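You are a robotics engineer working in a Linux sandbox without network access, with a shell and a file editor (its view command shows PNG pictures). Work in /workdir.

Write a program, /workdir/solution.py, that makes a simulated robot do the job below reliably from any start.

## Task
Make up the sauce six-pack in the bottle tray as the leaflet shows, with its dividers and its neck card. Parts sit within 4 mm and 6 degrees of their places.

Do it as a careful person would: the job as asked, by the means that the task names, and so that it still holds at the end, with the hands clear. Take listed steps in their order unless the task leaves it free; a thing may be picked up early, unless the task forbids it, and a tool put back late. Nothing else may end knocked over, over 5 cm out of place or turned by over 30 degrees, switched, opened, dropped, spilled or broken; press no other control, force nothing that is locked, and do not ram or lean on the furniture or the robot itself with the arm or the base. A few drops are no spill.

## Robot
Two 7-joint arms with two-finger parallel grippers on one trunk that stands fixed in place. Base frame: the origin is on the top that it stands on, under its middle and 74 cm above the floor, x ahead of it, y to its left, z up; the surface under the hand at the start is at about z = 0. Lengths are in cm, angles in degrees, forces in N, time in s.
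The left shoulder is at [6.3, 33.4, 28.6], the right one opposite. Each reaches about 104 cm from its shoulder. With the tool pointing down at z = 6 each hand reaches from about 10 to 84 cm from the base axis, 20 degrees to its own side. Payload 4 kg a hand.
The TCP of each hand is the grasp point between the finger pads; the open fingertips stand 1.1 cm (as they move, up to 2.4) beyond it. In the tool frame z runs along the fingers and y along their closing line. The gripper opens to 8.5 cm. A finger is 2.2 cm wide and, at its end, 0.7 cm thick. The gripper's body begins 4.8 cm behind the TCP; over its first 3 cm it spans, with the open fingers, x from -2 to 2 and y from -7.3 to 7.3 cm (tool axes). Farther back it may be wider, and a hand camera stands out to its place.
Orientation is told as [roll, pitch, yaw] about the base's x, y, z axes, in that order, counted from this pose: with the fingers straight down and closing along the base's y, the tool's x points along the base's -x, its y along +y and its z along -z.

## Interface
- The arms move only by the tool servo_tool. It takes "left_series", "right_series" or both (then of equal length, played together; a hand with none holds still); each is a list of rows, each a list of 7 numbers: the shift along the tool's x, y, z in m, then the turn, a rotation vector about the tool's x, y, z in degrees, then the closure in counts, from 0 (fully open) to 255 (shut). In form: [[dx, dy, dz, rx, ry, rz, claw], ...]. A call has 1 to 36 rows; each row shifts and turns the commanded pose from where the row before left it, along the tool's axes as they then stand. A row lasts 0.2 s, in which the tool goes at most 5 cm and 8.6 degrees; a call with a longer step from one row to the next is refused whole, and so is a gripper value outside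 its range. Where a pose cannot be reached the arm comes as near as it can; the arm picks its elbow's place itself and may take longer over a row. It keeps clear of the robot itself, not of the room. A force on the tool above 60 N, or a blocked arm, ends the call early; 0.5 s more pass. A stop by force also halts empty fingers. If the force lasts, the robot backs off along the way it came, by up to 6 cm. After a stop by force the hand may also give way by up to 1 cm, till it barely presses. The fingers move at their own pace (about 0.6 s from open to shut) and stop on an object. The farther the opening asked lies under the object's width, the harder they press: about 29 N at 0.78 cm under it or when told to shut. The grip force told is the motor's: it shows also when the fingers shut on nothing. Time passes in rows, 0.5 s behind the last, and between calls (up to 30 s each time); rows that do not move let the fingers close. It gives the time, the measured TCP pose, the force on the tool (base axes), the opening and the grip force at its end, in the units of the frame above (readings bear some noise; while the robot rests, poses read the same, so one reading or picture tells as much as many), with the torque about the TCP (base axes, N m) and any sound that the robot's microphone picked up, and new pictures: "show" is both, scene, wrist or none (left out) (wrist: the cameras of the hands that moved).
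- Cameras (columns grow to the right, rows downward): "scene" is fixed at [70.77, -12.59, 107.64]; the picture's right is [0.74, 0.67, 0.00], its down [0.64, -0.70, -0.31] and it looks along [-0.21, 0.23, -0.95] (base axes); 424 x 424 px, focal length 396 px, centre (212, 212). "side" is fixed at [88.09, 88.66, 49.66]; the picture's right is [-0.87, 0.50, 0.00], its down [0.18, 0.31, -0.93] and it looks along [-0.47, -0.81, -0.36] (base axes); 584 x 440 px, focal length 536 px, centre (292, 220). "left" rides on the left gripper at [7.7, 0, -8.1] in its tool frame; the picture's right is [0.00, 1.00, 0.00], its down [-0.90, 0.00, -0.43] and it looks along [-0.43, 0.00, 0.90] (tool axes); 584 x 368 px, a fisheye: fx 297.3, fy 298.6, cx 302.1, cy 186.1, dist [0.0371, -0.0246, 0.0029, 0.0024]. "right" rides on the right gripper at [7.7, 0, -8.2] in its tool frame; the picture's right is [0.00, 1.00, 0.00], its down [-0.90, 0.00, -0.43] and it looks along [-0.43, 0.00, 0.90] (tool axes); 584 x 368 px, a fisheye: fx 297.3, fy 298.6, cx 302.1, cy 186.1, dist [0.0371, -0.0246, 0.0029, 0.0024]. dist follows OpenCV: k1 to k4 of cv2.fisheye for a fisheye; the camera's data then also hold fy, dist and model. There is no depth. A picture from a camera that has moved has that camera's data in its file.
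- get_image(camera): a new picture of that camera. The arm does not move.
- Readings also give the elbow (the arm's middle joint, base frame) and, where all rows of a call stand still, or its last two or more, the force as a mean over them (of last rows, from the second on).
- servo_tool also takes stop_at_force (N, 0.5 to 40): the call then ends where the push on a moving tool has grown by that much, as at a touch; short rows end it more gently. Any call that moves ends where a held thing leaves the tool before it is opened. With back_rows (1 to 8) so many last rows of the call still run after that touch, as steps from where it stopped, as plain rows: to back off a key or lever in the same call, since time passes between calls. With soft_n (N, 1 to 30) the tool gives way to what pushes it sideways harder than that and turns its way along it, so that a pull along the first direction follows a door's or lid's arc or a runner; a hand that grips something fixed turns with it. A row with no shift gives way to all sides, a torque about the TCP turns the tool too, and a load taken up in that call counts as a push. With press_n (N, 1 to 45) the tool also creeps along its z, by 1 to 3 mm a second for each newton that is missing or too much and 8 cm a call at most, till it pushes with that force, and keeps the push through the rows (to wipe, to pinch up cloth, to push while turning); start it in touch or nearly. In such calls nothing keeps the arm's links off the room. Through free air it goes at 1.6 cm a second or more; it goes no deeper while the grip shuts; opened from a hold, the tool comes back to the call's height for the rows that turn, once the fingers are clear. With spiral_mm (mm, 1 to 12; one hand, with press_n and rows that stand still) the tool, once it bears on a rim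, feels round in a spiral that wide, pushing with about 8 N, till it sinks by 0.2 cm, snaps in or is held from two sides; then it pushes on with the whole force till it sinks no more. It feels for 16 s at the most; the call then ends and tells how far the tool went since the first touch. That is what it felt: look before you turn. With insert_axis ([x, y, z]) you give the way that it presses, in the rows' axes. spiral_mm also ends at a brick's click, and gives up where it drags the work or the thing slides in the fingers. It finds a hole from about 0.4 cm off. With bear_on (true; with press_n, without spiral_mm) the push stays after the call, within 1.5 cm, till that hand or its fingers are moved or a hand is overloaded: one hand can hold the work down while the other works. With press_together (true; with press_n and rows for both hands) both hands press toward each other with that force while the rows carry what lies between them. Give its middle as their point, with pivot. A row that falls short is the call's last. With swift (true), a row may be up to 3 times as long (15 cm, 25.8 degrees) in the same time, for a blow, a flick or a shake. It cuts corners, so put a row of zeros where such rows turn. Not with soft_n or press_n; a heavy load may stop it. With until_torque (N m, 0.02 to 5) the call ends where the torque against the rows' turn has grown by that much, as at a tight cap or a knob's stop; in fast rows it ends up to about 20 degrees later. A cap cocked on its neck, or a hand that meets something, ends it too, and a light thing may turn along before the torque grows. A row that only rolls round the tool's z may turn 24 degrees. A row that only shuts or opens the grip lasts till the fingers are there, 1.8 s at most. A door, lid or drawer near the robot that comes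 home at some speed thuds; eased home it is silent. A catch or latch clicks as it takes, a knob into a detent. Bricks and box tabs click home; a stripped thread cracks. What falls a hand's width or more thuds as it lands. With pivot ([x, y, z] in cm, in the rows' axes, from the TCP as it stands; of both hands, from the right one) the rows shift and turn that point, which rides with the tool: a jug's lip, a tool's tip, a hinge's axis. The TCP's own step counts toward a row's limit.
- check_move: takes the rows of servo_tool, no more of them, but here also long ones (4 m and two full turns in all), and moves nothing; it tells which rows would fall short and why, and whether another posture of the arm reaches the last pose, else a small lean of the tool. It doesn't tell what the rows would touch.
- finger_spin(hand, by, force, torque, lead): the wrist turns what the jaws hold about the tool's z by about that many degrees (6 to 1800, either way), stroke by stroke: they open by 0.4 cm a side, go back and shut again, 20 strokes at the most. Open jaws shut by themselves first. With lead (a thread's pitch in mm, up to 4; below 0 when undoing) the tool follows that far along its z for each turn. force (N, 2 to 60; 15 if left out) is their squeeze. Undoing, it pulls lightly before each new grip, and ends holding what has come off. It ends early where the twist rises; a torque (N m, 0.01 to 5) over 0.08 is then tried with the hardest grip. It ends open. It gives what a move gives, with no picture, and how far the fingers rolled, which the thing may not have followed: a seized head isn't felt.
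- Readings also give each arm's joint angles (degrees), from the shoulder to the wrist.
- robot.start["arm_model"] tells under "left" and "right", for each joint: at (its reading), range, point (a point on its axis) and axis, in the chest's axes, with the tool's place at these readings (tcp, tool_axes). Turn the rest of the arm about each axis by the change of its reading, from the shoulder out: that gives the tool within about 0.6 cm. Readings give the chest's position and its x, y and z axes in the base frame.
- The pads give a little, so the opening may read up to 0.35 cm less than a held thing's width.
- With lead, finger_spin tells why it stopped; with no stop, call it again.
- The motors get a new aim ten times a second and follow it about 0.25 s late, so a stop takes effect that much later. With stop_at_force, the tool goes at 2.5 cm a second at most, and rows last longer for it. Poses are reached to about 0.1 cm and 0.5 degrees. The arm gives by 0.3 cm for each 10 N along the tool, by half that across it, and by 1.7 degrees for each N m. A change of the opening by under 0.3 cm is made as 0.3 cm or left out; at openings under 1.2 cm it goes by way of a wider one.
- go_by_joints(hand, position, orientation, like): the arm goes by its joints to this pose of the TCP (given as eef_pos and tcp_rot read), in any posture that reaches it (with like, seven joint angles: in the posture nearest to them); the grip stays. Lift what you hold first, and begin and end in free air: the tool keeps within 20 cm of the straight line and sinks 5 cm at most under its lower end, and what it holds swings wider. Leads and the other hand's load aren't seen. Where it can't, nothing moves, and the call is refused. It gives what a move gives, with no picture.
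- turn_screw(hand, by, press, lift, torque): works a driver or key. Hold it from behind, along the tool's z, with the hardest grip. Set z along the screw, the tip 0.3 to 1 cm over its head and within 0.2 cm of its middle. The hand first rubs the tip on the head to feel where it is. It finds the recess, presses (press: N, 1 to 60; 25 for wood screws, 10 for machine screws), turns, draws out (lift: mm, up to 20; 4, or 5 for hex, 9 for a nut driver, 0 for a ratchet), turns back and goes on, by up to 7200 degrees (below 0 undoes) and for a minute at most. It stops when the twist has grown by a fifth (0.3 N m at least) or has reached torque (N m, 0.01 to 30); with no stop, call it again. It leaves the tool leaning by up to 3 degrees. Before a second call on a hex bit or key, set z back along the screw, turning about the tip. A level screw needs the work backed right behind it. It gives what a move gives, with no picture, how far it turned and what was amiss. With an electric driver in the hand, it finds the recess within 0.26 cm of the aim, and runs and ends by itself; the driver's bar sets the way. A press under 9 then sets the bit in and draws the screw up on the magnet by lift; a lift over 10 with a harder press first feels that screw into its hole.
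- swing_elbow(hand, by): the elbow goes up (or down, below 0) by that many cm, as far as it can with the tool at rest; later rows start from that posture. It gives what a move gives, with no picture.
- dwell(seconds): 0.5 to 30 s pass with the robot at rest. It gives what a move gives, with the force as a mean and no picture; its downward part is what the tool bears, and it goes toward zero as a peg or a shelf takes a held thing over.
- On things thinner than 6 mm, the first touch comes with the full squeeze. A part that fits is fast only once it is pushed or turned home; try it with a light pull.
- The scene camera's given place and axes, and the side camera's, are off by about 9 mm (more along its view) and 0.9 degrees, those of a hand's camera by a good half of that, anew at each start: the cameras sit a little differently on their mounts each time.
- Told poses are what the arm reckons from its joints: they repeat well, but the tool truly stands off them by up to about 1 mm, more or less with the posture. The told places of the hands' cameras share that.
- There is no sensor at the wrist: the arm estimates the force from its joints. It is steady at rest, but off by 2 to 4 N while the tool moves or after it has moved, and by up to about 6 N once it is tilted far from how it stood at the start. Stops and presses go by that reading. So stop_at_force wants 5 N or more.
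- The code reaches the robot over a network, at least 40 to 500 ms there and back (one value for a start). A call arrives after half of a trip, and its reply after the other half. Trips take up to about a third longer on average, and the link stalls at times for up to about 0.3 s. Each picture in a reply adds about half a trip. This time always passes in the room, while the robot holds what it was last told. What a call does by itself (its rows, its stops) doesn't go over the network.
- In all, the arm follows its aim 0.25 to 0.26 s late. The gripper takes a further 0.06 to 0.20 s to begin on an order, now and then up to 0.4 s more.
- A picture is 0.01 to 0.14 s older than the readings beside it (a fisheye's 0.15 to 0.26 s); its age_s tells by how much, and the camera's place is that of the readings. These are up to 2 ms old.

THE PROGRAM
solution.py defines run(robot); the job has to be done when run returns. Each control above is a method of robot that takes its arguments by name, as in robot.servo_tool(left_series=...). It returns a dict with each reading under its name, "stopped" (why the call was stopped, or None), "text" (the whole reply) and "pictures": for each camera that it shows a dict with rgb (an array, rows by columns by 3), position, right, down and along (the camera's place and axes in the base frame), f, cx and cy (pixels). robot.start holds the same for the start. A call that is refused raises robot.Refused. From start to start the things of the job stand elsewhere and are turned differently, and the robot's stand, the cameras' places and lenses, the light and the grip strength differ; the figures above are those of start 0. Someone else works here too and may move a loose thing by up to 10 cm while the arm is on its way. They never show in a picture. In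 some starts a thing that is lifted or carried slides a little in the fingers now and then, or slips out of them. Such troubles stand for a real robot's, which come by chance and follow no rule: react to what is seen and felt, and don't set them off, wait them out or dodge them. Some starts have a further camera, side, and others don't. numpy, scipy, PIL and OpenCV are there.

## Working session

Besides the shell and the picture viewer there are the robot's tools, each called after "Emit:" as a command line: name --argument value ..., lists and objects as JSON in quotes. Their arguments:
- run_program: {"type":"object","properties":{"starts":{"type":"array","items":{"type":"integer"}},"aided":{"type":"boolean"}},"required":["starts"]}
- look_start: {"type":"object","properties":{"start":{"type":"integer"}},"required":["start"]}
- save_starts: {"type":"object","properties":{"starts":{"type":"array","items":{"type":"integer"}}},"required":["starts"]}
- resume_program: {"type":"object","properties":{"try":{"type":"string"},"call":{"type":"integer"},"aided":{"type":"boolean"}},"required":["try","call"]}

Start 0 reads:
t: 0.0
left_eef_pos: [48.23, 40.05, 32.35]
left_tcp_rot: [0.0, 0.0, 0.0]
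left_ft_force: [0.0, 0.0, 0.0]
left_torque: [0.0, 0.0, 0.0]
left_opening: 8.51
left_grip_force: 0.0
left_joint angles: [34.3, 25.1, 67.3, 85.5, -23.2, 84.7, -146.8]
left_elbow: [21.7, 23.4, 66.41]
right_eef_pos: [45.18, -8.32, 32.34]
right_tcp_rot: [0.1, 0.0, 0.1]
right_ft_force: [0.0, 0.0, 0.0]
right_torque: [0.0, 0.0, 0.0]
right_opening: 8.51
right_grip_force: 0.1
right_joint angles: [20.0, 22.4, -18.5, 76.7, 7.0, 82.0, 141.9]
right_elbow: [21.09, -28.1, 67.62]
chest position: [-0.0, 0.0, 28.58]
chest axes: [[1.0, 0.0004, 0.0], [-0.0004, 1.0, 0.0], [0.0, 0.0, 1.0]]
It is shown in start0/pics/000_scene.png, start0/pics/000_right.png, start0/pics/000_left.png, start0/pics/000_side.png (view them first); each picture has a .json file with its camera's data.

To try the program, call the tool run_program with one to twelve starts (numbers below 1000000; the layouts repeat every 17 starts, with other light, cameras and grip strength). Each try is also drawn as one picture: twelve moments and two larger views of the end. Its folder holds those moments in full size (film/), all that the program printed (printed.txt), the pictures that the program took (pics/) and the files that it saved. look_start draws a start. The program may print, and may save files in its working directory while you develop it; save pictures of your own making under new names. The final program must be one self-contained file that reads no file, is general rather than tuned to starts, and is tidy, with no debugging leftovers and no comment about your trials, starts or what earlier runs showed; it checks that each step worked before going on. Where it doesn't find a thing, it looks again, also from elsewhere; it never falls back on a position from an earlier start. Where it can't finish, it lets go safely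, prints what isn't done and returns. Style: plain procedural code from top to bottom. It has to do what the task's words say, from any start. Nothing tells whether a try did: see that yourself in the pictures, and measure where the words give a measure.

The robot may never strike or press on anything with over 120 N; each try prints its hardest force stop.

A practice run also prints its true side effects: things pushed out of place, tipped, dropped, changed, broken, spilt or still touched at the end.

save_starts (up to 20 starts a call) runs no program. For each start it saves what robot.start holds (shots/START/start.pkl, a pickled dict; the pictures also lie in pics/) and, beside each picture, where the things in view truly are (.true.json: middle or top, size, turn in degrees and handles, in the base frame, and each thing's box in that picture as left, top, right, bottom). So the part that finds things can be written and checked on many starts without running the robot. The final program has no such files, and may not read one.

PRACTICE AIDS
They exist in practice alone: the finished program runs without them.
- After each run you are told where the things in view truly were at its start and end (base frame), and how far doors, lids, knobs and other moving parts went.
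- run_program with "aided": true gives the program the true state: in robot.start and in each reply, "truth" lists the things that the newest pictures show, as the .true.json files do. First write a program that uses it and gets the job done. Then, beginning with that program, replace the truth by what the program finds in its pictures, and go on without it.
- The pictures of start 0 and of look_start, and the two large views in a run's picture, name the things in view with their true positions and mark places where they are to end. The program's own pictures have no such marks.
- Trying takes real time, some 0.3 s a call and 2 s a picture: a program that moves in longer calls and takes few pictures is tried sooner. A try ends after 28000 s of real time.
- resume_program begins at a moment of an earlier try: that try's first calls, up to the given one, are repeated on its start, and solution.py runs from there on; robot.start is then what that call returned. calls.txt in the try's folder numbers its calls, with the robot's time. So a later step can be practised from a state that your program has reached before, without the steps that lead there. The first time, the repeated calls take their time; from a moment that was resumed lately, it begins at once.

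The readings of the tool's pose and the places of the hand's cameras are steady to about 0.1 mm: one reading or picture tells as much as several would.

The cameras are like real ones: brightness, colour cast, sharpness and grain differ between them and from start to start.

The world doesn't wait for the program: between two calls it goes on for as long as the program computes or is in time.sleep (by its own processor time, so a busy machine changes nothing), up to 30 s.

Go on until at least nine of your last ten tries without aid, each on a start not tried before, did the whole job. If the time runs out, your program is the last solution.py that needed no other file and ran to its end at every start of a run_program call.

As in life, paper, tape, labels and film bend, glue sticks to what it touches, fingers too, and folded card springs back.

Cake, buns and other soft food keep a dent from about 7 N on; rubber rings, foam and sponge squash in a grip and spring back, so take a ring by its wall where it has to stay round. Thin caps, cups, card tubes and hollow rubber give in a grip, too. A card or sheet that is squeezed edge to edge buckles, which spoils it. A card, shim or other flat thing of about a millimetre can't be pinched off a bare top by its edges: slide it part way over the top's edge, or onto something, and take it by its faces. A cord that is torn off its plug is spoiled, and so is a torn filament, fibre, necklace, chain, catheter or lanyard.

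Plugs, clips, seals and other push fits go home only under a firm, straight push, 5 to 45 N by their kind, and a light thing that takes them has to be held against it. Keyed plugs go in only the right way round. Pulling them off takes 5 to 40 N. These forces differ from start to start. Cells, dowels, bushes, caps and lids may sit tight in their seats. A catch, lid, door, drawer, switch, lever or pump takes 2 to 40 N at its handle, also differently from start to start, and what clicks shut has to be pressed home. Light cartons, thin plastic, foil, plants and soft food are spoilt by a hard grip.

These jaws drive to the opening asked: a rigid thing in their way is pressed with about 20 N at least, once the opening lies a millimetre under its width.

```bash
cd /workdir; ls -laR . | head -50; for f in start0/pics/*.json; do echo $f; cat $f; echo; done
```

```text
.:
total 16
drwxr-xr-x  4 agent agent 4096 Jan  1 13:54 .
drwxr-xr-x 22 root  root  4096 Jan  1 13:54 ..
drwxr-xr-x  2 agent agent 4096 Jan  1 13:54 pics
drwxr-xr-x  3 agent agent 4096 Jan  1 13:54 start0

./pics:
total 8
drwxr-xr-x 2 agent agent 4096 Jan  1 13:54 .
drwxr-xr-x 4 agent agent 4096 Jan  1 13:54 ..

./start0:
total 12
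drwxr-xr-x 3 agent agent 4096 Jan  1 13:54 .
drwxr-xr-x 4 agent agent 4096 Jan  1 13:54 ..
drwxr-xr-x 2 agent agent 4096 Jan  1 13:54 pics

./start0/pics:
total 1236
drwxr-xr-x 2 agent agent   4096 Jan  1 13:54 .
drwxr-xr-x 3 agent agent   4096 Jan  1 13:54 ..
-rw-r--r-- 1 agent agent    267 Jan  1  1970 000_left.json
-rw-r--r-- 1 agent agent 281095 Jan  1  1970 000_left.png
-rw-r--r-- 1 agent agent    268 Jan  1  1970 000_right.json
-rw-r--r-- 1 agent agent 260876 Jan  1  1970 000_right.png
-rw-r--r-- 1 agent agent    194 Jan  1  1970 000_scene.json
-rw-r--r-- 1 agent agent 247900 Jan  1  1970 000_scene.png
-rw-r--r-- 1 agent agent    194 Jan  1  1970 000_side.json
-rw-r--r-- 1 agent agent 444008 Jan  1  1970 000_side.png
start0/pics/000_left.json
{"position": [40.62, 39.95, 40.41], "right": [0.0005, 1.0, -0.0], "down": [0.9028, -0.0004, 0.4301], "along": [0.4301, -0.0002, -0.9028], "f": 297.3, "cx": 302.1, "cy": 186.1, "fy": 298.6, "dist": [0.0371, -0.0246, 0.0029, 0.0024], "model": "fisheye", "age_s": 0.177}
start0/pics/000_right.json
{"position": [37.48, -8.36, 40.49], "right": [-0.0013, 1.0, 0.0013], "down": [0.9031, 0.0006, 0.4294], "along": [0.4294, 0.0018, -0.9031], "f": 297.3, "cx": 302.1, "cy": 186.1, "fy": 298.6, "dist": [0.0371, -0.0246, 0.0029, 0.0024], "model": "fisheye", "age_s": 0.168}
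start0/pics/000_scene.json
{"position": [70.77, -12.59, 107.64], "right": [0.7402, 0.6724, 0.0], "down": [0.64, -0.7046, -0.3065], "along": [-0.2061, 0.2269, -0.9519], "f": 395.5, "cx": 212.0, "cy": 212.0, "age_s": 0.042}
start0/pics/000_side.json
{"position": [88.09, 88.66, 49.66], "right": [-0.8657, 0.5006, 0.0], "down": [0.1812, 0.3134, -0.9322], "along": [-0.4666, -0.807, -0.3621], "f": 535.9, "cx": 292.0, "cy": 220.0, "age_s": 0.052}
```

View /workdir/start0/pics/000_scene.png

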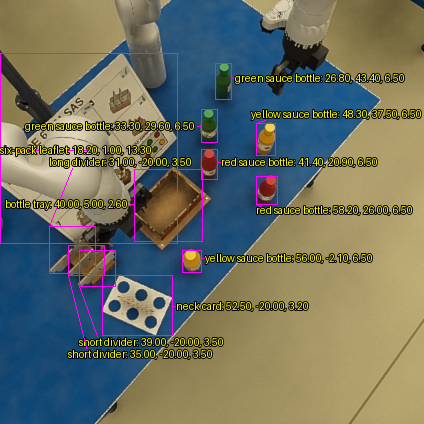

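View /workdir/start0/pics/000_right.png

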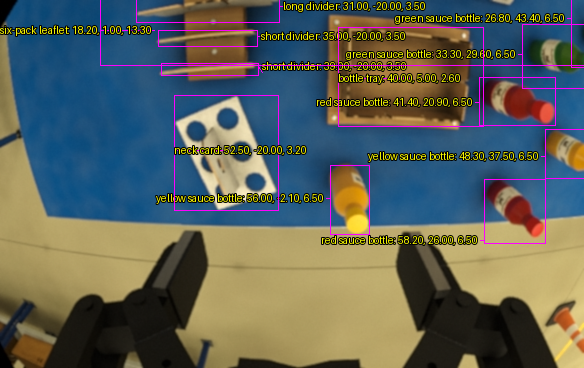

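View /workdir/start0/pics/000_left.png

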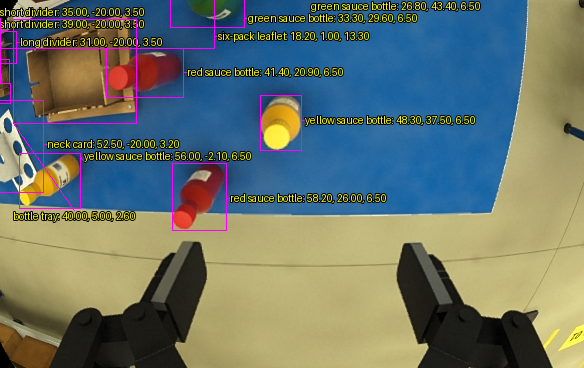

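View /workdir/start0/pics/000_side.png

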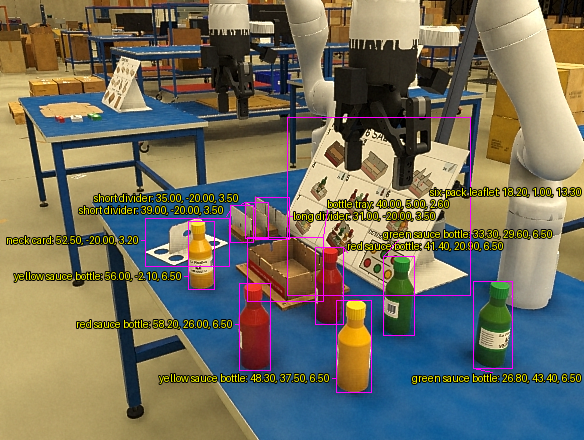

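Emit:
save_starts --starts '[0,1,2,3,4,5,6,7,8,9,10,11,12,13,14,15,16]'

```text
shots/0: start.pkl, pics/000_scene.true.json, pics/000_right.true.json, pics/000_left.true.json, pics/000_side.true.json
shots/1: start.pkl, pics/000_scene.true.json, pics/000_right.true.json, pics/000_left.true.json, pics/000_side.true.json
shots/2: start.pkl, pics/000_scene.true.json, pics/000_right.true.json, pics/000_left.true.json, pics/000_side.true.json
shots/3: start.pkl, pics/000_scene.true.json, pics/000_right.true.json, pics/000_left.true.json, pics/000_side.true.json
shots/4: start.pkl, pics/000_scene.true.json, pics/000_right.true.json, pics/000_left.true.json, pics/000_side.true.json
shots/5: start.pkl, pics/000_scene.true.json, pics/000_right.true.json, pics/000_left.true.json, pics/000_side.true.json
shots/6: start.pkl, pics/000_scene.true.json, pics/000_right.true.json, pics/000_left.true.json, pics/000_side.true.json
shots/7: start.pkl, pics/000_scene.true.json, pics/000_right.true.json, pics/000_left.true.json, pics/000_side.true.json
shots/8: start.pkl, pics/000_scene.true.json, pics/000_right.true.json, pics/000_left.true.json, pics/000_side.true.json
shots/9: start.pkl, pics/000_scene.true.json, pics/000_right.true.json, pics/000_left.true.json, pics/000_side.true.json
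shots/10: start.pkl, pics/000_scene.true.json, pics/000_right.true.json, pics/000_left.true.json, pics/000_side.true.json
shots/11: start.pkl, pics/000_scene.true.json, pics/000_right.true.json, pics/000_left.true.json, pics/000_side.true.json
shots/12: start.pkl, pics/000_scene.true.json, pics/000_right.true.json, pics/000_left.true.json, pics/000_side.true.json
shots/13: start.pkl, pics/000_scene.true.json, pics/000_right.true.json, pics/000_left.true.json, pics/000_side.true.json
shots/14: start.pkl, pics/000_scene.true.json, pics/000_right.true.json, pics/000_left.true.json, pics/000_side.true.json
shots/15: start.pkl, pics/000_scene.true.json, pics/000_right.true.json, pics/000_left.true.json, pics/000_side.true.json
shots/16: start.pkl, pics/000_scene.true.json, pics/000_right.true.json, pics/000_left.true.json, pics/000_side.true.json
```

```bash
cd /workdir; ls -R shots | head -40; nproc; free -g; python3 -c "import cv2,scipy,numpy,sys;print(cv2.__version__,scipy.__version__,numpy.__version__,sys.version)"; pip list 2>/dev/null
```

```text
shots:
0
1
10
11
12
13
14
15
16
2
3
4
5
6
7
8
9

shots/0:
pics
start.pkl

shots/0/pics:
000_left.json
000_left.png
000_left.true.json
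000_right.json
000_right.png
000_right.true.json
000_scene.json
000_scene.png
000_scene.true.json
000_side.json
000_side.png
000_side.true.json

shots/1:
pics
start.pkl
2
               total        used        free      shared  buff/cache   available
Mem:               3           0           3           0           0           3
Swap:              0           0           0
4.12.0 1.16.1 2.3.5 3.13.15 (main, Aug  5 2026, 12:25:43) [GCC 15.3.0]
```

```bash
cd /workdir; cat shots/0/pics/000_scene.true.json; echo; cat shots/1/pics/000_scene.true.json; python3 -c "
import pickle
d=pickle.load(open('shots/0/start.pkl','rb'))
for k,v in d.items():
    if k=='pictures':
        for c,p in v.items(): print(c,{a:(b.shape if hasattr(b,'shape') and b.ndim>1 else b) for a,b in p.items()})
    else: print(k,v)
"
```

```text
{"time_s": 0.0, "things": [{"name": "long divider", "centre": [31.0, -20.0, 3.5], "size": [17.2, 0.3, 5.8], "yaw": 90.0, "tilt": 0, "foot_top_z": [0.6, 6.4], "box": [49, 226, 95, 273]}, {"name": "short divider", "centre": [39.0, -20.0, 3.5], "size": [11.9, 0.3, 5.8], "yaw": 90.0, "tilt": 0, "foot_top_z": [0.6, 6.4], "box": [79, 250, 115, 286]}, {"name": "short divider", "centre": [35.0, -20.0, 3.5], "size": [11.9, 0.3, 5.8], "yaw": 90.0, "tilt": 0, "foot_top_z": [0.6, 6.4], "box": [68, 245, 104, 275]}, {"name": "red sauce bottle", "centre": [41.4, 20.9, 6.5], "size": [4.6, 4.6, 12.9], "yaw": -20.0, "tilt": 0, "foot_top_z": [0.0, 12.9], "box": [201, 149, 217, 179]}, {"name": "red sauce bottle", "centre": [58.2, 26.0, 6.5], "size": [4.6, 4.6, 12.9], "yaw": -12.0, "tilt": 0, "foot_top_z": [0.0, 12.9], "box": [256, 176, 277, 204]}, {"name": "green sauce bottle", "centre": [26.8, 43.4, 6.5], "size": [4.6, 4.6, 12.9], "yaw": -167.0, "tilt": 0, "foot_top_z": [0.0, 12.9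], "box": [215, 63, 231, 99]}, {"name": "green sauce bottle", "centre": [33.3, 29.6, 6.5], "size": [4.6, 4.6, 12.9], "yaw": 26.0, "tilt": 0, "foot_top_z": [0.0, 12.9], "box": [201, 109, 217, 142]}, {"name": "yellow sauce bottle", "centre": [56.0, -2.1, 6.5], "size": [4.6, 4.6, 12.9], "yaw": 148.0, "tilt": 0, "foot_top_z": [0.0, 12.9], "box": [182, 250, 201, 272]}, {"name": "yellow sauce bottle", "centre": [48.3, 37.5, 6.5], "size": [4.6, 4.6, 12.9], "yaw": -34.0, "tilt": 0, "foot_top_z": [0.0, 12.9], "box": [256, 123, 275, 155]}, {"name": "neck card", "centre": [52.5, -20.0, 3.2], "size": [15.6, 10.3, 6.4], "yaw": -161.0, "tilt": 0, "foot_top_z": [0.0, 6.4], "box": [102, 275, 172, 335]}, {"name": "bottle tray", "centre": [40.0, 5.0, 2.6], "size": [16.2, 10.9, 5.2], "yaw": 90.0, "tilt": 0, "foot_top_z": [0.0, 5.2], "box": [134, 169, 202, 241]}, {"name": "six-pack leaflet", "centre": [18.2, 1.0, 13.3], "size": [42.0, 19.3, 26.5], "yaw": 92.0, "tilt": 0, "foot_top_z": [0.0, 26.5], "box": [0, 53, 177, 243]}]}
{"time_s": 0.0, "things": [{"name": "long divider", "centre": [21.9, -0.7, 3.5], "size": [17.2, 0.3, 5.8], "yaw": 45.0, "tilt": 0, "foot_top_z": [0.6, 6.4], "box": [46, 215, 125, 258]}, {"name": "short divider", "centre": [27.6, -6.4, 3.5], "size": [11.9, 0.3, 5.8], "yaw": 45.0, "tilt": 0, "foot_top_z": [0.6, 6.4], "box": [72, 252, 129, 284]}, {"name": "short divider", "centre": [24.7, -3.5, 3.5], "size": [11.9, 0.3, 5.8], "yaw": 45.0, "tilt": 0, "foot_top_z": [0.6, 6.4], "box": [65, 236, 121, 268]}, {"name": "red sauce bottle", "centre": [63.6, 48.1, 6.5], "size": [4.6, 4.6, 12.9], "yaw": -82.0, "tilt": 0, "foot_top_z": [0.0, 12.9], "box": [316, 73, 342, 118]}, {"name": "red sauce bottle", "centre": [52.7, 1.5, 6.5], "size": [4.6, 4.6, 12.9], "yaw": -107.0, "tilt": 0,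 "foot_top_z": [0.0, 12.9], "box": [218, 248, 241, 284]}, {"name": "green sauce bottle", "centre": [53.1, 29.5, 6.5], "size": [4.6, 4.6, 12.9], "yaw": 155.0, "tilt": 0, "foot_top_z": [0.0, 12.9], "box": [254, 129, 278, 172]}, {"name": "green sauce bottle", "centre": [62.0, 18.8, 6.5], "size": [4.6, 4.6, 12.9], "yaw": -171.0, "tilt": 0, "foot_top_z": [0.0, 12.9], "box": [280, 183, 306, 223]}, {"name": "yellow sauce bottle", "centre": [69.4, 9.1, 6.5], "size": [4.6, 4.6, 12.9], "yaw": -23.0, "tilt": 0, "foot_top_z": [0.0, 12.9], "box": [303, 236, 332, 273]}, {"name": "yellow sauce bottle", "centre": [71.3, 21.3, 6.5], "size": [4.6, 4.6, 12.9], "yaw": -3.0, "tilt": 0, "foot_top_z": [0.0, 12.9], "box": [324, 185, 354, 225]}, {"name": "neck card", "centre": [34.5, -15.8, 3.2], "size": [15.6, 10.3, 6.4], "yaw": 132.0, "tilt": 0, "foot_top_z": [0.0, 6.4], "box": [84, 282, 158, 374]}, {"name": "six-pack leaflet", "centre": [23.0, 24.2, 13.3], "size": [42.0, 19.3, 26.5], "yaw": 41.0, "tilt": 0, "foot_top_z": [0.0, 26.5], "box": [0, 24, 233, 216]}, {"name": "bottle tray", "centre": [46.0, 10.6, 2.6], "size": [16.2, 10.9, 5.2], "yaw": 45.0, "tilt": 0, "foot_top_z": [0.0, 5.2], "box": [166, 182, 257, 264]}]}stopped None
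text t: 0.0
left_eef_pos: [48.23, 40.05, 32.35]
left_tcp_rot: [0.0, 0.0, 0.0]
left_ft_force: [0.0, 0.0, 0.0]
left_torque: [0.0, 0.0, 0.0]
left_opening: 8.51
left_grip_force: 0.0
left_joint angles: [34.3, 25.1, 67.3, 85.5, -23.2, 84.7, -146.8]
left_elbow: [21.7, 23.4, 66.41]
right_eef_pos: [45.18, -8.32, 32.34]
right_tcp_rot: [0.1, 0.0, 0.1]
right_ft_force: [0.0, 0.0, 0.0]
right_torque: [0.0, 0.0, 0.0]
right_opening: 8.51
right_grip_force: 0.1
right_joint angles: [20.0, 22.4, -18.5, 76.7, 7.0, 82.0, 141.9]
right_elbow: [21.09, -28.1, 67.62]
chest position: [-0.0, 0.0, 28.58]
chest axes: [[1.0, 0.0004, 0.0], [-0.0004, 1.0, 0.0], [0.0, 0.0, 1.0]]
t 0.0
left_eef_pos [48.23, 40.05, 32.35]
left_tcp_rot [0.0, 0.0, 0.0]
left_ft_force [0.0, 0.0, 0.0]
left_torque [0.0, 0.0, 0.0]
left_opening 8.51
left_grip_force 0.0
left_joint angles [34.3, 25.1, 67.3, 85.5, -23.2, 84.7, -146.8]
left_elbow [21.7, 23.4, 66.41]
right_eef_pos [45.18, -8.32, 32.34]
right_tcp_rot [0.1, 0.0, 0.1]
right_ft_force [0.0, 0.0, 0.0]
right_torque [0.0, 0.0, 0.0]
right_opening 8.51
right_grip_force 0.1
right_joint angles [20.0, 22.4, -18.5, 76.7, 7.0, 82.0, 141.9]
right_elbow [21.09, -28.1, 67.62]
chest position [-0.0, 0.0, 28.58]
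chest axes [[1.0, 0.0004, 0.0], [-0.0004, 1.0, 0.0], [0.0, 0.0, 1.0]]
scene {'position': array([ 70.77, -12.59, 107.64]), 'right': array([0.7402, 0.6724, 0.    ]), 'down': array([ 0.64  , -0.7046, -0.3065]), 'along': array([-0.2061,  0.2269, -0.9519]), 'f': 395.5, 'cx': 212.0, 'cy': 212.0, 'age_s': 0.042, 'rgb': (424, 424, 3)}
right {'position': array([37.48, -8.36, 40.49]), 'right': array([-0.0013,  1.    ,  0.0013]), 'down': array([9.031e-01, 6.000e-04, 4.294e-01]), 'along': array([ 0.4294,  0.0018, -0.9031]), 'f': 297.3, 'cx': 302.1, 'cy': 186.1, 'fy': 298.6, 'dist': array([ 0.0371, -0.0246,  0.0029,  0.0024]), 'model': 'fisheye', 'age_s': 0.168, 'rgb': (368, 584, 3)}
left {'position': array([40.62, 39.95, 40.41]), 'right': array([ 5.e-04,  1.e+00, -0.e+00]), 'down': array([ 9.028e-01, -4.000e-04,  4.301e-01]), 'along': array([ 4.301e-01, -2.000e-04, -9.028e-01]), 'f': 297.3, 'cx': 302.1, 'cy': 186.1, 'fy': 298.6, 'dist': array([ 0.0371, -0.0246,  0.0029,  0.0024]), 'model': 'fisheye', 'age_s': 0.177, 'rgb': (368, 584, 3)}
side {'position': array([88.09, 88.66, 49.66]), 'right': array([-0.8657,  0.5006,  0.    ]), 'down': array([ 0.1812,  0.3134, -0.9322]), 'along': array([-0.4666, -0.807 , -0.3621]), 'f': 535.9, 'cx': 292.0, 'cy': 220.0, 'age_s': 0.052, 'rgb': (440, 584, 3)}
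arm_model {'left': {'at': [34.26, 25.13, 67.32, 85.49, -23.2, 84.7, -146.76], 'range': [[-175.0, 175.0], [-126.0, 126.0], [-175.0, 175.0], [2.0, 145.0], [-175.0, 175.0], [-117.0, 117.0], [-175.0, 175.0]], 'point': [[6.0, 33.0, -12.83], [6.3, 33.44, 0.0], [14.05, 28.94, 19.05], [21.73, 23.41, 37.85], [39.4, 34.28, 35.68], [48.23, 40.04, 34.7], [48.25, 40.02, 17.96]], 'axis': [[0.0, 0.0, -1.0], [0.5629, 0.8265, 0.0], [0.351, -0.2391, 0.9054], [-0.4733, 0.789, 0.3918], [0.833, 0.5455, -0.0921], [-0.5479, 0.8366, -0.0004], [0.0005, -0.0002, -1.0]], 'slides': [False, False, False, False, False, False, False], 'tcp': [48.25, 40.02, 3.75], 'tool_axes': [[-1.0, 0.0003, -0.0005], [0.0003, 1.0, -0.0002], [0.0005, -0.0002, -1.0]]}, 'right': {'at': [19.96, 22.42, -18.51, 76.65, 6.96, 82.02, 141.95], 'range': [[-175.0, 175.0], [-126.0, 126.0], [-175.0, 175.0], [2.0, 145.0], [-175.0, 175.0], [-117.0, 117.0], [-175.0, 175.0]], 'point': [[6.0, -33.0, -12.83], [6.18, -33.51, 0.0], [13.94, -31.37, 19.45], [21.1, -28.12, 38.98], [36.96, -14.87, 36.17], [45.2, -8.38, 34.7], [45.18, -8.35, 17.95]], 'axis': [[0.0, 0.0, 1.0], [-0.3414, 0.9399, 0.0], [-0.3585, -0.1302, -0.9244], [-0.5996, 0.7911, 0.1211], [-0.779, -0.6116, 0.1385], [-0.6174, 0.7866, 0.001], [0.0003, -0.001, 1.0]], 'slides': [False, False, False, False, False, False, False], 'tcp': [45.18, -8.33, 3.75], 'tool_axes': [[-1.0, -0.0013, 0.0003], [-0.0013, 1.0, 0.001], [-0.0003, 0.001, -1.0]]}}
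```

```bash
cd /workdir; mkdir -p tmp; cat > tmp/summ.py <<'E'
import json,glob,pickle,sys
import numpy as np
from PIL import Image
for s in range(17):
    d=pickle.load(open(f'shots/{s}/start.pkl','rb'))
    th={}
    for f in glob.glob(f'shots/{s}/pics/*.true.json'):
        for t in json.load(open(f))['things']:
            th[(t['name'],tuple(t['centre']))]=t
    print('start',s,'L',d['left_eef_pos'],d['left_tcp_rot'],'R',d['right_eef_pos'],d['right_tcp_rot'],list(d['pictures']), 'chest',d['chest position'])
    for k in sorted(th):
        t=th[k];print('   ',t['name'],t['centre'],t['size'],t['yaw'],t['foot_top_z'])
E
python3 tmp/summ.py
```

```text
start 0 L [48.23, 40.05, 32.35] [0.0, 0.0, 0.0] R [45.18, -8.32, 32.34] [0.1, 0.0, 0.1] ['scene', 'right', 'left', 'side'] chest [-0.0, 0.0, 28.58]
    bottle tray [40.0, 5.0, 2.6] [16.2, 10.9, 5.2] 90.0 [0.0, 5.2]
    green sauce bottle [26.8, 43.4, 6.5] [4.6, 4.6, 12.9] -167.0 [0.0, 12.9]
    green sauce bottle [33.3, 29.6, 6.5] [4.6, 4.6, 12.9] 26.0 [0.0, 12.9]
    long divider [31.0, -20.0, 3.5] [17.2, 0.3, 5.8] 90.0 [0.6, 6.4]
    neck card [52.5, -20.0, 3.2] [15.6, 10.3, 6.4] -161.0 [0.0, 6.4]
    red sauce bottle [41.4, 20.9, 6.5] [4.6, 4.6, 12.9] -20.0 [0.0, 12.9]
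    red sauce bottle [58.2, 26.0, 6.5] [4.6, 4.6, 12.9] -12.0 [0.0, 12.9]
    short divider [35.0, -20.0, 3.5] [11.9, 0.3, 5.8] 90.0 [0.6, 6.4]
    short divider [39.0, -20.0, 3.5] [11.9, 0.3, 5.8] 90.0 [0.6, 6.4]
    six-pack leaflet [18.2, 1.0, 13.3] [42.0, 19.3, 26.5] 92.0 [0.0, 26.5]
    yellow sauce bottle [48.3, 37.5, 6.5] [4.6, 4.6, 12.9] -34.0 [0.0, 12.9]
    yellow sauce bottle [56.0, -2.1, 6.5] [4.6, 4.6, 12.9] 148.0 [0.0, 12.9]
start 1 L [49.5, 38.61, 26.08] [0.1, -0.2, 0.1] R [49.85, -33.54, 26.06] [0.0, 0.0, 0.0] ['scene', 'right', 'left', 'side'] chest [-0.0, 0.01, 28.59]
    bottle tray [46.0, 10.6, 2.6] [16.2, 10.9, 5.2] 45.0 [0.0, 5.2]
    green sauce bottle [53.1, 29.5, 6.5] [4.6, 4.6, 12.9] 155.0 [0.0, 12.9]
    green sauce bottle [62.0, 18.8, 6.5] [4.6, 4.6, 12.9] -171.0 [0.0, 12.9]
    long divider [21.9, -0.7, 3.5] [17.2, 0.3, 5.8] 45.0 [0.6, 6.4]
    neck card [34.5, -15.8, 3.2] [15.6, 10.3, 6.4] 132.0 [0.0, 6.4]
    red sauce bottle [52.7, 1.5, 6.5] [4.6, 4.6, 12.9] -107.0 [0.0, 12.9]
    red sauce bottle [63.6, 48.1, 6.5] [4.6, 4.6, 12.9] -82.0 [0.0, 12.9]
    short divider [24.7, -3.5, 3.5] [11.9, 0.3, 5.8] 45.0 [0.6, 6.4]
    short divider [27.6, -6.4, 3.5] [11.9, 0.3, 5.8] 45.0 [0.6, 6.4]
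    six-pack leaflet [23.0, 24.2, 13.3] [42.0, 19.3, 26.5] 41.0 [0.0, 26.5]
    yellow sauce bottle [69.4, 9.1, 6.5] [4.6, 4.6, 12.9] -23.0 [0.0, 12.9]
    yellow sauce bottle [71.3, 21.3, 6.5] [4.6, 4.6, 12.9] -3.0 [0.0, 12.9]
start 2 L [46.68, 48.74, 27.39] [0.1, -0.1, 0.0] R [37.6, 0.44, 32.54] [0.0, 0.0, -0.1] ['scene', 'right', 'left', 'side'] chest [0.02, 0.0, 28.6]
    bottle tray [20.0, 25.0, 2.6] [16.2, 10.9, 5.2] -90.0 [0.0, 5.2]
    green sauce bottle [4.2, -16.7, 6.5] [4.6, 4.6, 12.9] -152.0 [0.0, 12.9]
    green sauce bottle [25.0, -6.8, 6.5] [4.6, 4.6, 12.9] 123.0 [0.0, 12.9]
    long divider [29.0, 50.0, 3.5] [17.2, 0.3, 5.8] -90.0 [0.6, 6.4]
    neck card [6.9, 48.5, 3.2] [15.6, 10.3, 6.4] -99.0 [0.0, 6.4]
    red sauce bottle [10.3, 20.7, 6.5] [4.6, 4.6, 12.9] -161.0 [0.0, 12.9]
    red sauce bottle [11.2, 13.1, 6.5] [4.6, 4.6, 12.9] -94.0 [0.0, 12.9]
    short divider [21.0, 50.0, 3.5] [11.9, 0.3, 5.8] -90.0 [0.6, 6.4]
    short divider [25.0, 50.0, 3.5] [11.9, 0.3, 5.8] -90.0 [0.6, 6.4]
    six-pack leaflet [51.2, 20.9, 13.3] [42.0, 19.3, 26.5] -92.0 [0.0, 26.5]
    yellow sauce bottle [29.4, 9.4, 6.5] [4.6, 4.6, 12.9] 43.0 [0.0, 12.9]
    yellow sauce bottle [35.9, 27.1, 6.5] [4.6, 4.6, 12.9] 62.0 [0.0, 12.9]
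start 3 L [51.73, 27.62, 26.37] [0.0, 0.0, 0.0] R [36.87, -7.47, 32.91] [0.1, -0.1, 0.0] ['scene', 'right', 'left', 'side'] chest [0.01, -0.0, 28.56]
    bottle tray [40.0, 5.0, 2.6] [16.2, 10.9, 5.2] 90.0 [0.0, 5.2]
    green sauce bottle [50.1, 11.7, 6.5] [4.6, 4.6, 12.9] -155.0 [0.0, 12.9]
    green sauce bottle [50.7, 46.9, 6.5] [4.6, 4.6, 12.9] -145.0 [0.0, 12.9]
    long divider [31.0, -20.0, 3.5] [17.2, 0.3, 5.8] 90.0 [0.6, 6.4]
    neck card [49.9, -14.0, 3.2] [15.6, 10.3, 6.4] -47.0 [0.0, 6.4]
    red sauce bottle [20.1, 29.4, 6.5] [4.6, 4.6, 12.9] 93.0 [0.0, 12.9]
    red sauce bottle [44.1, 36.5, 6.5] [4.6, 4.6, 12.9] -125.0 [0.0, 12.9]
    short divider [35.0, -20.0, 3.5] [11.9, 0.3, 5.8] 90.0 [0.6, 6.4]
    short divider [39.0, -20.0, 3.5] [11.9, 0.3, 5.8] 90.0 [0.6, 6.4]
    six-pack leaflet [17.1, -2.6, 13.3] [42.0, 19.3, 26.5] 94.0 [0.0, 26.5]
    yellow sauce bottle [34.9, 45.9, 6.5] [4.6, 4.6, 12.9] -117.0 [0.0, 12.9]
    yellow sauce bottle [35.8, 20.9, 6.5] [4.6, 4.6, 12.9] 126.0 [0.0, 12.9]
start 4 L [43.6, 32.48, 30.0] [0.0, 0.0, 0.1] R [49.91, -33.54, 24.43] [0.0, -0.1, 0.0] ['scene', 'right', 'left', 'side'] chest [-0.01, -0.02, 28.59]
    bottle tray [38.9, 3.5, 2.6] [16.2, 10.9, 5.2] 45.0 [0.0, 5.2]
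    green sauce bottle [52.7, 45.5, 6.5] [4.6, 4.6, 12.9] -90.0 [0.0, 12.9]
    green sauce bottle [58.3, 13.4, 6.5] [4.6, 4.6, 12.9] -37.0 [0.0, 12.9]
    long divider [14.8, -7.8, 3.5] [17.2, 0.3, 5.8] 45.0 [0.6, 6.4]
    neck card [29.4, -20.0, 3.2] [15.6, 10.3, 6.4] 145.0 [0.0, 6.4]
    red sauce bottle [51.5, 8.6, 6.5] [4.6, 4.6, 12.9] 81.0 [0.0, 12.9]
    red sauce bottle [57.2, 34.9, 6.5] [4.6, 4.6, 12.9] 108.0 [0.0, 12.9]
    short divider [17.7, -10.6, 3.5] [11.9, 0.3, 5.8] 45.0 [0.6, 6.4]
    short divider [20.5, -13.4, 3.5] [11.9, 0.3, 5.8] 45.0 [0.6, 6.4]
    six-pack leaflet [24.0, 24.8, 13.3] [42.0, 19.3, 26.5] 45.0 [0.0, 26.5]
    yellow sauce bottle [49.5, -9.9, 6.5] [4.6, 4.6, 12.9] -36.0 [0.0, 12.9]
    yellow sauce bottle [76.1, 15.0, 6.5] [4.6, 4.6, 12.9] -109.0 [0.0, 12.9]
start 5 L [42.33, 46.28, 35.69] [0.0, 0.0, 0.0] R [37.64, 0.49, 29.61] [0.1, -0.1, 0.0] ['scene', 'right', 'left', 'side'] chest [0.01, 0.01, 28.6]
    bottle tray [20.0, 25.0, 2.6] [16.2, 10.9, 5.2] -90.0 [0.0, 5.2]
    green sauce bottle [7.9, 21.9, 6.5] [4.6, 4.6, 12.9] -137.0 [0.0, 12.9]
    green sauce bottle [10.7, 11.4, 6.5] [4.6, 4.6, 12.9] 173.0 [0.0, 12.9]
    long divider [29.0, 50.0, 3.5] [17.2, 0.3, 5.8] -90.0 [0.6, 6.4]
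    neck card [6.0, 46.9, 3.2] [15.6, 10.3, 6.4] -13.0 [0.0, 6.4]
    red sauce bottle [25.2, -16.3, 6.5] [4.6, 4.6, 12.9] -119.0 [0.0, 12.9]
    red sauce bottle [41.0, -4.1, 6.5] [4.6, 4.6, 12.9] -131.0 [0.0, 12.9]
    short divider [21.0, 50.0, 3.5] [11.9, 0.3, 5.8] -90.0 [0.6, 6.4]
    short divider [25.0, 50.0, 3.5] [11.9, 0.3, 5.8] -90.0 [0.6, 6.4]
    six-pack leaflet [47.2, 37.0, 13.3] [42.0, 19.3, 26.5] -76.0 [0.0, 26.5]
    yellow sauce bottle [25.2, -8.0, 6.5] [4.6, 4.6, 12.9] -39.0 [0.0, 12.9]
    yellow sauce bottle [27.7, 3.9, 6.5] [4.6, 4.6, 12.9] -168.0 [0.0, 12.9]
start 6 L [41.68, 50.35, 28.73] [0.0, 0.0, 0.0] R [37.31, 5.45, 33.47] [0.2, -0.1, 0.0] ['scene', 'right', 'left', 'side'] chest [-0.01, -0.01, 28.59]
    bottle tray [31.8, 31.8, 2.6] [16.2, 10.9, 5.2] -135.0 [0.0, 5.2]
    green sauce bottle [9.9, 8.7, 6.5] [4.6, 4.6, 12.9] -35.0 [0.0, 12.9]
    green sauce bottle [22.2, 17.3, 6.5] [4.6, 4.6, 12.9] 41.0 [0.0, 12.9]
    long divider [55.9, 43.1, 3.5] [17.2, 0.3, 5.8] -135.0 [0.6, 6.4]
    neck card [27.9, 50.3, 3.2] [15.6, 10.3, 6.4] -178.0 [0.0, 6.4]
    red sauce bottle [1.5, 17.0, 6.5] [4.6, 4.6, 12.9] 5.0 [0.0, 12.9]
    red sauce bottle [23.3, -1.5, 6.5] [4.6, 4.6, 12.9] -144.0 [0.0, 12.9]
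    short divider [50.2, 48.8, 3.5] [11.9, 0.3, 5.8] -135.0 [0.6, 6.4]
    short divider [53.0, 46.0, 3.5] [11.9, 0.3, 5.8] -135.0 [0.6, 6.4]
    six-pack leaflet [50.0, 8.5, 13.3] [42.0, 19.3, 26.5] -131.0 [0.0, 26.5]
    yellow sauce bottle [15.2, 1.1, 6.5] [4.6, 4.6, 12.9] 6.0 [0.0, 12.9]
    yellow sauce bottle [36.9, 20.5, 6.5] [4.6, 4.6, 12.9] 95.0 [0.0, 12.9]
start 7 L [46.22, 54.54, 32.77] [0.0, 0.0, 0.0] R [37.61, 0.45, 31.86] [0.1, -0.1, 0.0] ['scene', 'right', 'left', 'side'] chest [0.0, -0.01, 28.59]
    bottle tray [20.0, 25.0, 2.6] [16.2, 10.9, 5.2] -90.0 [0.0, 5.2]
    green sauce bottle [6.4, 23.7, 6.5] [4.6, 4.6, 12.9] 54.0 [0.0, 12.9]
    green sauce bottle [15.4, -18.1, 6.5] [4.6, 4.6, 12.9] -172.0 [0.0, 12.9]
    long divider [29.0, 50.0, 3.5] [17.2, 0.3, 5.8] -90.0 [0.6, 6.4]
    neck card [5.9, 54.8, 3.2] [15.6, 10.3, 6.4] 84.0 [0.0, 6.4]
    red sauce bottle [5.7, 11.7, 6.5] [4.6, 4.6, 12.9] 135.0 [0.0, 12.9]
    red sauce bottle [31.7, 21.6, 6.5] [4.6, 4.6, 12.9] 45.0 [0.0, 12.9]
    short divider [21.0, 50.0, 3.5] [11.9, 0.3, 5.8] -90.0 [0.6, 6.4]
    short divider [25.0, 50.0, 3.5] [11.9, 0.3, 5.8] -90.0 [0.6, 6.4]
    six-pack leaflet [47.7, 34.9, 13.3] [42.0, 19.3, 26.5] -90.0 [0.0, 26.5]
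    yellow sauce bottle [23.1, 5.9, 6.5] [4.6, 4.6, 12.9] -71.0 [0.0, 12.9]
    yellow sauce bottle [32.7, 6.2, 6.5] [4.6, 4.6, 12.9] 60.0 [0.0, 12.9]
start 8 L [53.81, 7.8, 34.77] [-0.1, -0.1, 0.1] R [45.68, -29.46, 35.2] [0.0, 0.0, 0.1] ['scene', 'right', 'left', 'side'] chest [0.0, -0.01, 28.58]
    bottle tray [40.0, -15.0, 2.6] [16.2, 10.9, 5.2] 90.0 [0.0, 5.2]
    green sauce bottle [26.6, 24.0, 6.5] [4.6, 4.6, 12.9] 4.0 [0.0, 12.9]
    green sauce bottle [36.4, 9.6, 6.5] [4.6, 4.6, 12.9] -162.0 [0.0, 12.9]
    long divider [31.0, -40.0, 3.5] [17.2, 0.3, 5.8] 90.0 [0.6, 6.4]
    neck card [49.2, -47.6, 3.2] [15.6, 10.3, 6.4] -107.0 [0.0, 6.4]
    red sauce bottle [45.5, 13.7, 6.5] [4.6, 4.6, 12.9] 108.0 [0.0, 12.9]
    red sauce bottle [56.3, -18.7, 6.5] [4.6, 4.6, 12.9] 3.0 [0.0, 12.9]
    short divider [35.0, -40.0, 3.5] [11.9, 0.3, 5.8] 90.0 [0.6, 6.4]
    short divider [39.0, -40.0, 3.5] [11.9, 0.3, 5.8] 90.0 [0.6, 6.4]
    six-pack leaflet [20.1, -3.8, 13.3] [42.0, 19.3, 26.5] 91.0 [0.0, 26.5]
    yellow sauce bottle [48.4, 30.6, 6.5] [4.6, 4.6, 12.9] -54.0 [0.0, 12.9]
    yellow sauce bottle [50.9, -3.3, 6.5] [4.6, 4.6, 12.9] -47.0 [0.0, 12.9]
start 9 L [47.24, 53.54, 28.06] [0.0, 0.0, 0.0] R [37.54, 2.67, 33.59] [0.0, 0.0, 0.1] ['scene', 'right', 'left', 'side'] chest [-0.01, 0.0, 28.57]
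    bottle tray [31.8, 31.8, 2.6] [16.2, 10.9, 5.2] -135.0 [0.0, 5.2]
    green sauce bottle [17.4, 18.9, 6.5] [4.6, 4.6, 12.9] -143.0 [0.0, 12.9]
    green sauce bottle [27.5, 18.2, 6.5] [4.6, 4.6, 12.9] 56.0 [0.0, 12.9]
    long divider [55.9, 43.1, 3.5] [17.2, 0.3, 5.8] -135.0 [0.6, 6.4]
    neck card [22.8, 44.5, 3.2] [15.6, 10.3, 6.4] -118.0 [0.0, 6.4]
    red sauce bottle [3.9, 21.4, 6.5] [4.6, 4.6, 12.9] -69.0 [0.0, 12.9]
    red sauce bottle [43.3, 29.2, 6.5] [4.6, 4.6, 12.9] -117.0 [0.0, 12.9]
    short divider [50.2, 48.8, 3.5] [11.9, 0.3, 5.8] -135.0 [0.6, 6.4]
    short divider [53.0, 46.0, 3.5] [11.9, 0.3, 5.8] -135.0 [0.6, 6.4]
    six-pack leaflet [49.0, 7.8, 13.3] [42.0, 19.3, 26.5] -136.0 [0.0, 26.5]
    yellow sauce bottle [3.7, 9.3, 6.5] [4.6, 4.6, 12.9] 41.0 [0.0, 12.9]
    yellow sauce bottle [13.4, 0.2, 6.5] [4.6, 4.6, 12.9] 88.0 [0.0, 12.9]
start 10 L [45.96, 50.25, 35.63] [0.0, 0.0, 0.0] R [37.54, 2.35, 26.07] [0.0, 0.0, 0.0] ['scene', 'right', 'left', 'side'] chest [-0.01, -0.02, 28.59]
    bottle tray [20.0, 25.0, 2.6] [16.2, 10.9, 5.2] -90.0 [0.0, 5.2]
    green sauce bottle [8.7, 3.1, 6.5] [4.6, 4.6, 12.9] 164.0 [0.0, 12.9]
    green sauce bottle [26.3, 7.2, 6.5] [4.6, 4.6, 12.9] 10.0 [0.0, 12.9]
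    long divider [29.0, 50.0, 3.5] [17.2, 0.3, 5.8] -90.0 [0.6, 6.4]
    neck card [7.8, 47.2, 3.2] [15.6, 10.3, 6.4] 175.0 [0.0, 6.4]
    red sauce bottle [4.7, 14.9, 6.5] [4.6, 4.6, 12.9] 84.0 [0.0, 12.9]
    red sauce bottle [24.3, -9.4, 6.5] [4.6, 4.6, 12.9] 41.0 [0.0, 12.9]
    short divider [21.0, 50.0, 3.5] [11.9, 0.3, 5.8] -90.0 [0.6, 6.4]
    short divider [25.0, 50.0, 3.5] [11.9, 0.3, 5.8] -90.0 [0.6, 6.4]
    six-pack leaflet [49.4, 35.9, 13.3] [42.0, 19.3, 26.5] -87.0 [0.0, 26.5]
    yellow sauce bottle [33.1, 31.3, 6.5] [4.6, 4.6, 12.9] -19.0 [0.0, 12.9]
    yellow sauce bottle [45.0, 0.8, 6.5] [4.6, 4.6, 12.9] -14.0 [0.0, 12.9]
start 11 L [45.59, 52.31, 27.07] [0.0, 0.0, 0.0] R [37.04, 6.45, 32.03] [0.1, 0.0, 0.0] ['scene', 'right', 'left', 'side'] chest [-0.0, 0.01, 28.61]
    bottle tray [38.9, 24.7, 2.6] [16.2, 10.9, 5.2] 45.0 [0.0, 5.2]
    green sauce bottle [44.0, 15.4, 6.5] [4.6, 4.6, 12.9] -177.0 [0.0, 12.9]
    green sauce bottle [63.6, 57.8, 6.5] [4.6, 4.6, 12.9] 117.0 [0.0, 12.9]
    long divider [14.9, 13.4, 3.5] [17.2, 0.3, 5.8] 45.0 [0.6, 6.4]
    neck card [37.3, 2.5, 3.2] [15.6, 10.3, 6.4] 143.0 [0.0, 6.4]
    red sauce bottle [51.7, 30.9, 6.5] [4.6, 4.6, 12.9] 114.0 [0.0, 12.9]
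    red sauce bottle [55.8, 42.4, 6.5] [4.6, 4.6, 12.9] -168.0 [0.0, 12.9]
    short divider [17.7, 10.6, 3.5] [11.9, 0.3, 5.8] 45.0 [0.6, 6.4]
    short divider [20.5, 7.8, 3.5] [11.9, 0.3, 5.8] 45.0 [0.6, 6.4]
    six-pack leaflet [26.3, 53.3, 13.3] [42.0, 19.3, 26.5] 44.0 [0.0, 26.5]
    yellow sauce bottle [39.3, 44.3, 6.5] [4.6, 4.6, 12.9] 11.0 [0.0, 12.9]
    yellow sauce bottle [69.6, 31.2, 6.5] [4.6, 4.6, 12.9] 105.0 [0.0, 12.9]
start 12 L [50.72, 58.11, 24.78] [0.0, 0.0, 0.0] R [37.37, 4.36, 34.58] [0.0, 0.0, 0.0] ['scene', 'right', 'left', 'side'] chest [0.0, 0.01, 28.58]
    bottle tray [20.0, 25.0, 2.6] [16.2, 10.9, 5.2] -90.0 [0.0, 5.2]
    green sauce bottle [7.5, 13.3, 6.5] [4.6, 4.6, 12.9] 108.0 [0.0, 12.9]
    green sauce bottle [41.8, -14.2, 6.5] [4.6, 4.6, 12.9] -142.0 [0.0, 12.9]
    long divider [29.0, 50.0, 3.5] [17.2, 0.3, 5.8] -90.0 [0.6, 6.4]
    neck card [9.0, 62.4, 3.2] [15.6, 10.3, 6.4] 61.0 [0.0, 6.4]
    red sauce bottle [12.8, 4.2, 6.5] [4.6, 4.6, 12.9] 54.0 [0.0, 12.9]
    red sauce bottle [21.9, -15.3, 6.5] [4.6, 4.6, 12.9] -149.0 [0.0, 12.9]
    short divider [21.0, 50.0, 3.5] [11.9, 0.3, 5.8] -90.0 [0.6, 6.4]
    short divider [25.0, 50.0, 3.5] [11.9, 0.3, 5.8] -90.0 [0.6, 6.4]
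    six-pack leaflet [51.5, 24.5, 13.3] [42.0, 19.3, 26.5] -106.0 [0.0, 26.5]
    yellow sauce bottle [2.6, -20.7, 6.5] [4.6, 4.6, 12.9] -178.0 [0.0, 12.9]
    yellow sauce bottle [28.5, -6.2, 6.5] [4.6, 4.6, 12.9] 97.0 [0.0, 12.9]
start 13 L [44.01, 13.34, 25.76] [-0.1, -0.1, 0.0] R [46.96, -27.43, 32.17] [0.0, -0.1, -0.1] ['scene', 'right', 'left', 'side'] chest [-0.01, -0.0, 28.59]
    bottle tray [31.8, -3.5, 2.6] [16.2, 10.9, 5.2] 45.0 [0.0, 5.2]
    green sauce bottle [40.4, -16.3, 6.5] [4.6, 4.6, 12.9] -85.0 [0.0, 12.9]
    green sauce bottle [53.7, 2.2, 6.5] [4.6, 4.6, 12.9] -159.0 [0.0, 12.9]
    long divider [7.8, -14.9, 3.5] [17.2, 0.3, 5.8] 45.0 [0.6, 6.4]
    neck card [27.0, -32.5, 3.2] [15.6, 10.3, 6.4] -130.0 [0.0, 6.4]
    red sauce bottle [44.6, 9.4, 6.5] [4.6, 4.6, 12.9] -114.0 [0.0, 12.9]
    red sauce bottle [60.6, 8.0, 6.5] [4.6, 4.6, 12.9] 27.0 [0.0, 12.9]
    short divider [10.6, -17.7, 3.5] [11.9, 0.3, 5.8] 45.0 [0.6, 6.4]
    short divider [13.4, -20.5, 3.5] [11.9, 0.3, 5.8] 45.0 [0.6, 6.4]
    six-pack leaflet [19.5, 19.5, 13.3] [42.0, 19.3, 26.5] 45.0 [0.0, 26.5]
    yellow sauce bottle [51.1, -11.1, 6.5] [4.6, 4.6, 12.9] 1.0 [0.0, 12.9]
    yellow sauce bottle [61.9, 21.4, 6.5] [4.6, 4.6, 12.9] -145.0 [0.0, 12.9]
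start 14 L [42.11, 46.99, 29.3] [-0.1, 0.1, 0.0] R [37.35, 4.61, 29.85] [0.0, 0.0, 0.0] ['scene', 'right', 'left', 'side'] chest [-0.0, 0.0, 28.59]
    bottle tray [20.0, 25.0, 2.6] [16.2, 10.9, 5.2] 90.0 [0.0, 5.2]
    green sauce bottle [-5.2, 56.7, 6.5] [4.6, 4.6, 12.9] 102.0 [0.0, 12.9]
    green sauce bottle [34.7, 27.3, 6.5] [4.6, 4.6, 12.9] -62.0 [0.0, 12.9]
    long divider [11.0, 0.0, 3.5] [17.2, 0.3, 5.8] 90.0 [0.6, 6.4]
    neck card [30.4, 2.8, 3.2] [15.6, 10.3, 6.4] -14.0 [0.0, 6.4]
    red sauce bottle [9.8, 20.6, 6.5] [4.6, 4.6, 12.9] -121.0 [0.0, 12.9]
    red sauce bottle [18.6, 41.1, 6.5] [4.6, 4.6, 12.9] -23.0 [0.0, 12.9]
    short divider [15.0, 0.0, 3.5] [11.9, 0.3, 5.8] 90.0 [0.6, 6.4]
    short divider [19.0, 0.0, 3.5] [11.9, 0.3, 5.8] 90.0 [0.6, 6.4]
    yellow sauce bottle [5.0, 53.8, 6.5] [4.6, 4.6, 12.9] 81.0 [0.0, 12.9]
    yellow sauce bottle [16.0, 67.7, 6.5] [4.6, 4.6, 12.9] -120.0 [0.0, 12.9]
start 15 L [39.32, 48.82, 31.71] [0.0, 0.0, -0.1] R [37.41, 4.33, 29.36] [0.1, 0.0, 0.0] ['scene', 'right', 'left', 'side'] chest [-0.0, 0.01, 28.59]
    bottle tray [20.0, 25.0, 2.6] [16.2, 10.9, 5.2] -90.0 [0.0, 5.2]
    green sauce bottle [8.8, 14.3, 6.5] [4.6, 4.6, 12.9] 78.0 [0.0, 12.9]
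    green sauce bottle [27.3, 7.3, 6.5] [4.6, 4.6, 12.9] 88.0 [0.0, 12.9]
    long divider [29.0, 50.0, 3.5] [17.2, 0.3, 5.8] -90.0 [0.6, 6.4]
    neck card [8.7, 47.9, 3.2] [15.6, 10.3, 6.4] 96.0 [0.0, 6.4]
    red sauce bottle [17.3, -1.0, 6.5] [4.6, 4.6, 12.9] 74.0 [0.0, 12.9]
    red sauce bottle [20.3, 8.8, 6.5] [4.6, 4.6, 12.9] -90.0 [0.0, 12.9]
    short divider [21.0, 50.0, 3.5] [11.9, 0.3, 5.8] -90.0 [0.6, 6.4]
    short divider [25.0, 50.0, 3.5] [11.9, 0.3, 5.8] -90.0 [0.6, 6.4]
    six-pack leaflet [46.9, 32.8, 13.3] [42.0, 19.3, 26.5] -94.0 [0.0, 26.5]
    yellow sauce bottle [20.4, -9.9, 6.5] [4.6, 4.6, 12.9] 20.0 [0.0, 12.9]
    yellow sauce bottle [35.1, 0.0, 6.5] [4.6, 4.6, 12.9] -32.0 [0.0, 12.9]
start 16 L [43.07, 59.27, 32.65] [0.1, 0.0, 0.0] R [45.15, 8.47, 25.72] [0.0, 0.0, 0.0] ['scene', 'right', 'left', 'side'] chest [-0.0, -0.0, 28.58]
    bottle tray [20.0, 25.0, 2.6] [16.2, 10.9, 5.2] -90.0 [0.0, 5.2]
    green sauce bottle [21.3, -14.9, 6.5] [4.6, 4.6, 12.9] 36.0 [0.0, 12.9]
    green sauce bottle [27.0, 2.0, 6.5] [4.6, 4.6, 12.9] 104.0 [0.0, 12.9]
    long divider [29.0, 50.0, 3.5] [17.2, 0.3, 5.8] -90.0 [0.6, 6.4]
    neck card [9.6, 49.7, 3.2] [15.6, 10.3, 6.4] -77.0 [0.0, 6.4]
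    red sauce bottle [16.3, 7.9, 6.5] [4.6, 4.6, 12.9] -44.0 [0.0, 12.9]
    red sauce bottle [34.5, 2.0, 6.5] [4.6, 4.6, 12.9] -74.0 [0.0, 12.9]
    short divider [21.0, 50.0, 3.5] [11.9, 0.3, 5.8] -90.0 [0.6, 6.4]
    short divider [25.0, 50.0, 3.5] [11.9, 0.3, 5.8] -90.0 [0.6, 6.4]
    six-pack leaflet [49.1, 30.9, 13.3] [42.0, 19.3, 26.5] -84.0 [0.0, 26.5]
    yellow sauce bottle [22.0, -6.3, 6.5] [4.6, 4.6, 12.9] -95.0 [0.0, 12.9]
    yellow sauce bottle [31.6, 20.7, 6.5] [4.6, 4.6, 12.9] -118.0 [0.0, 12.9]
```

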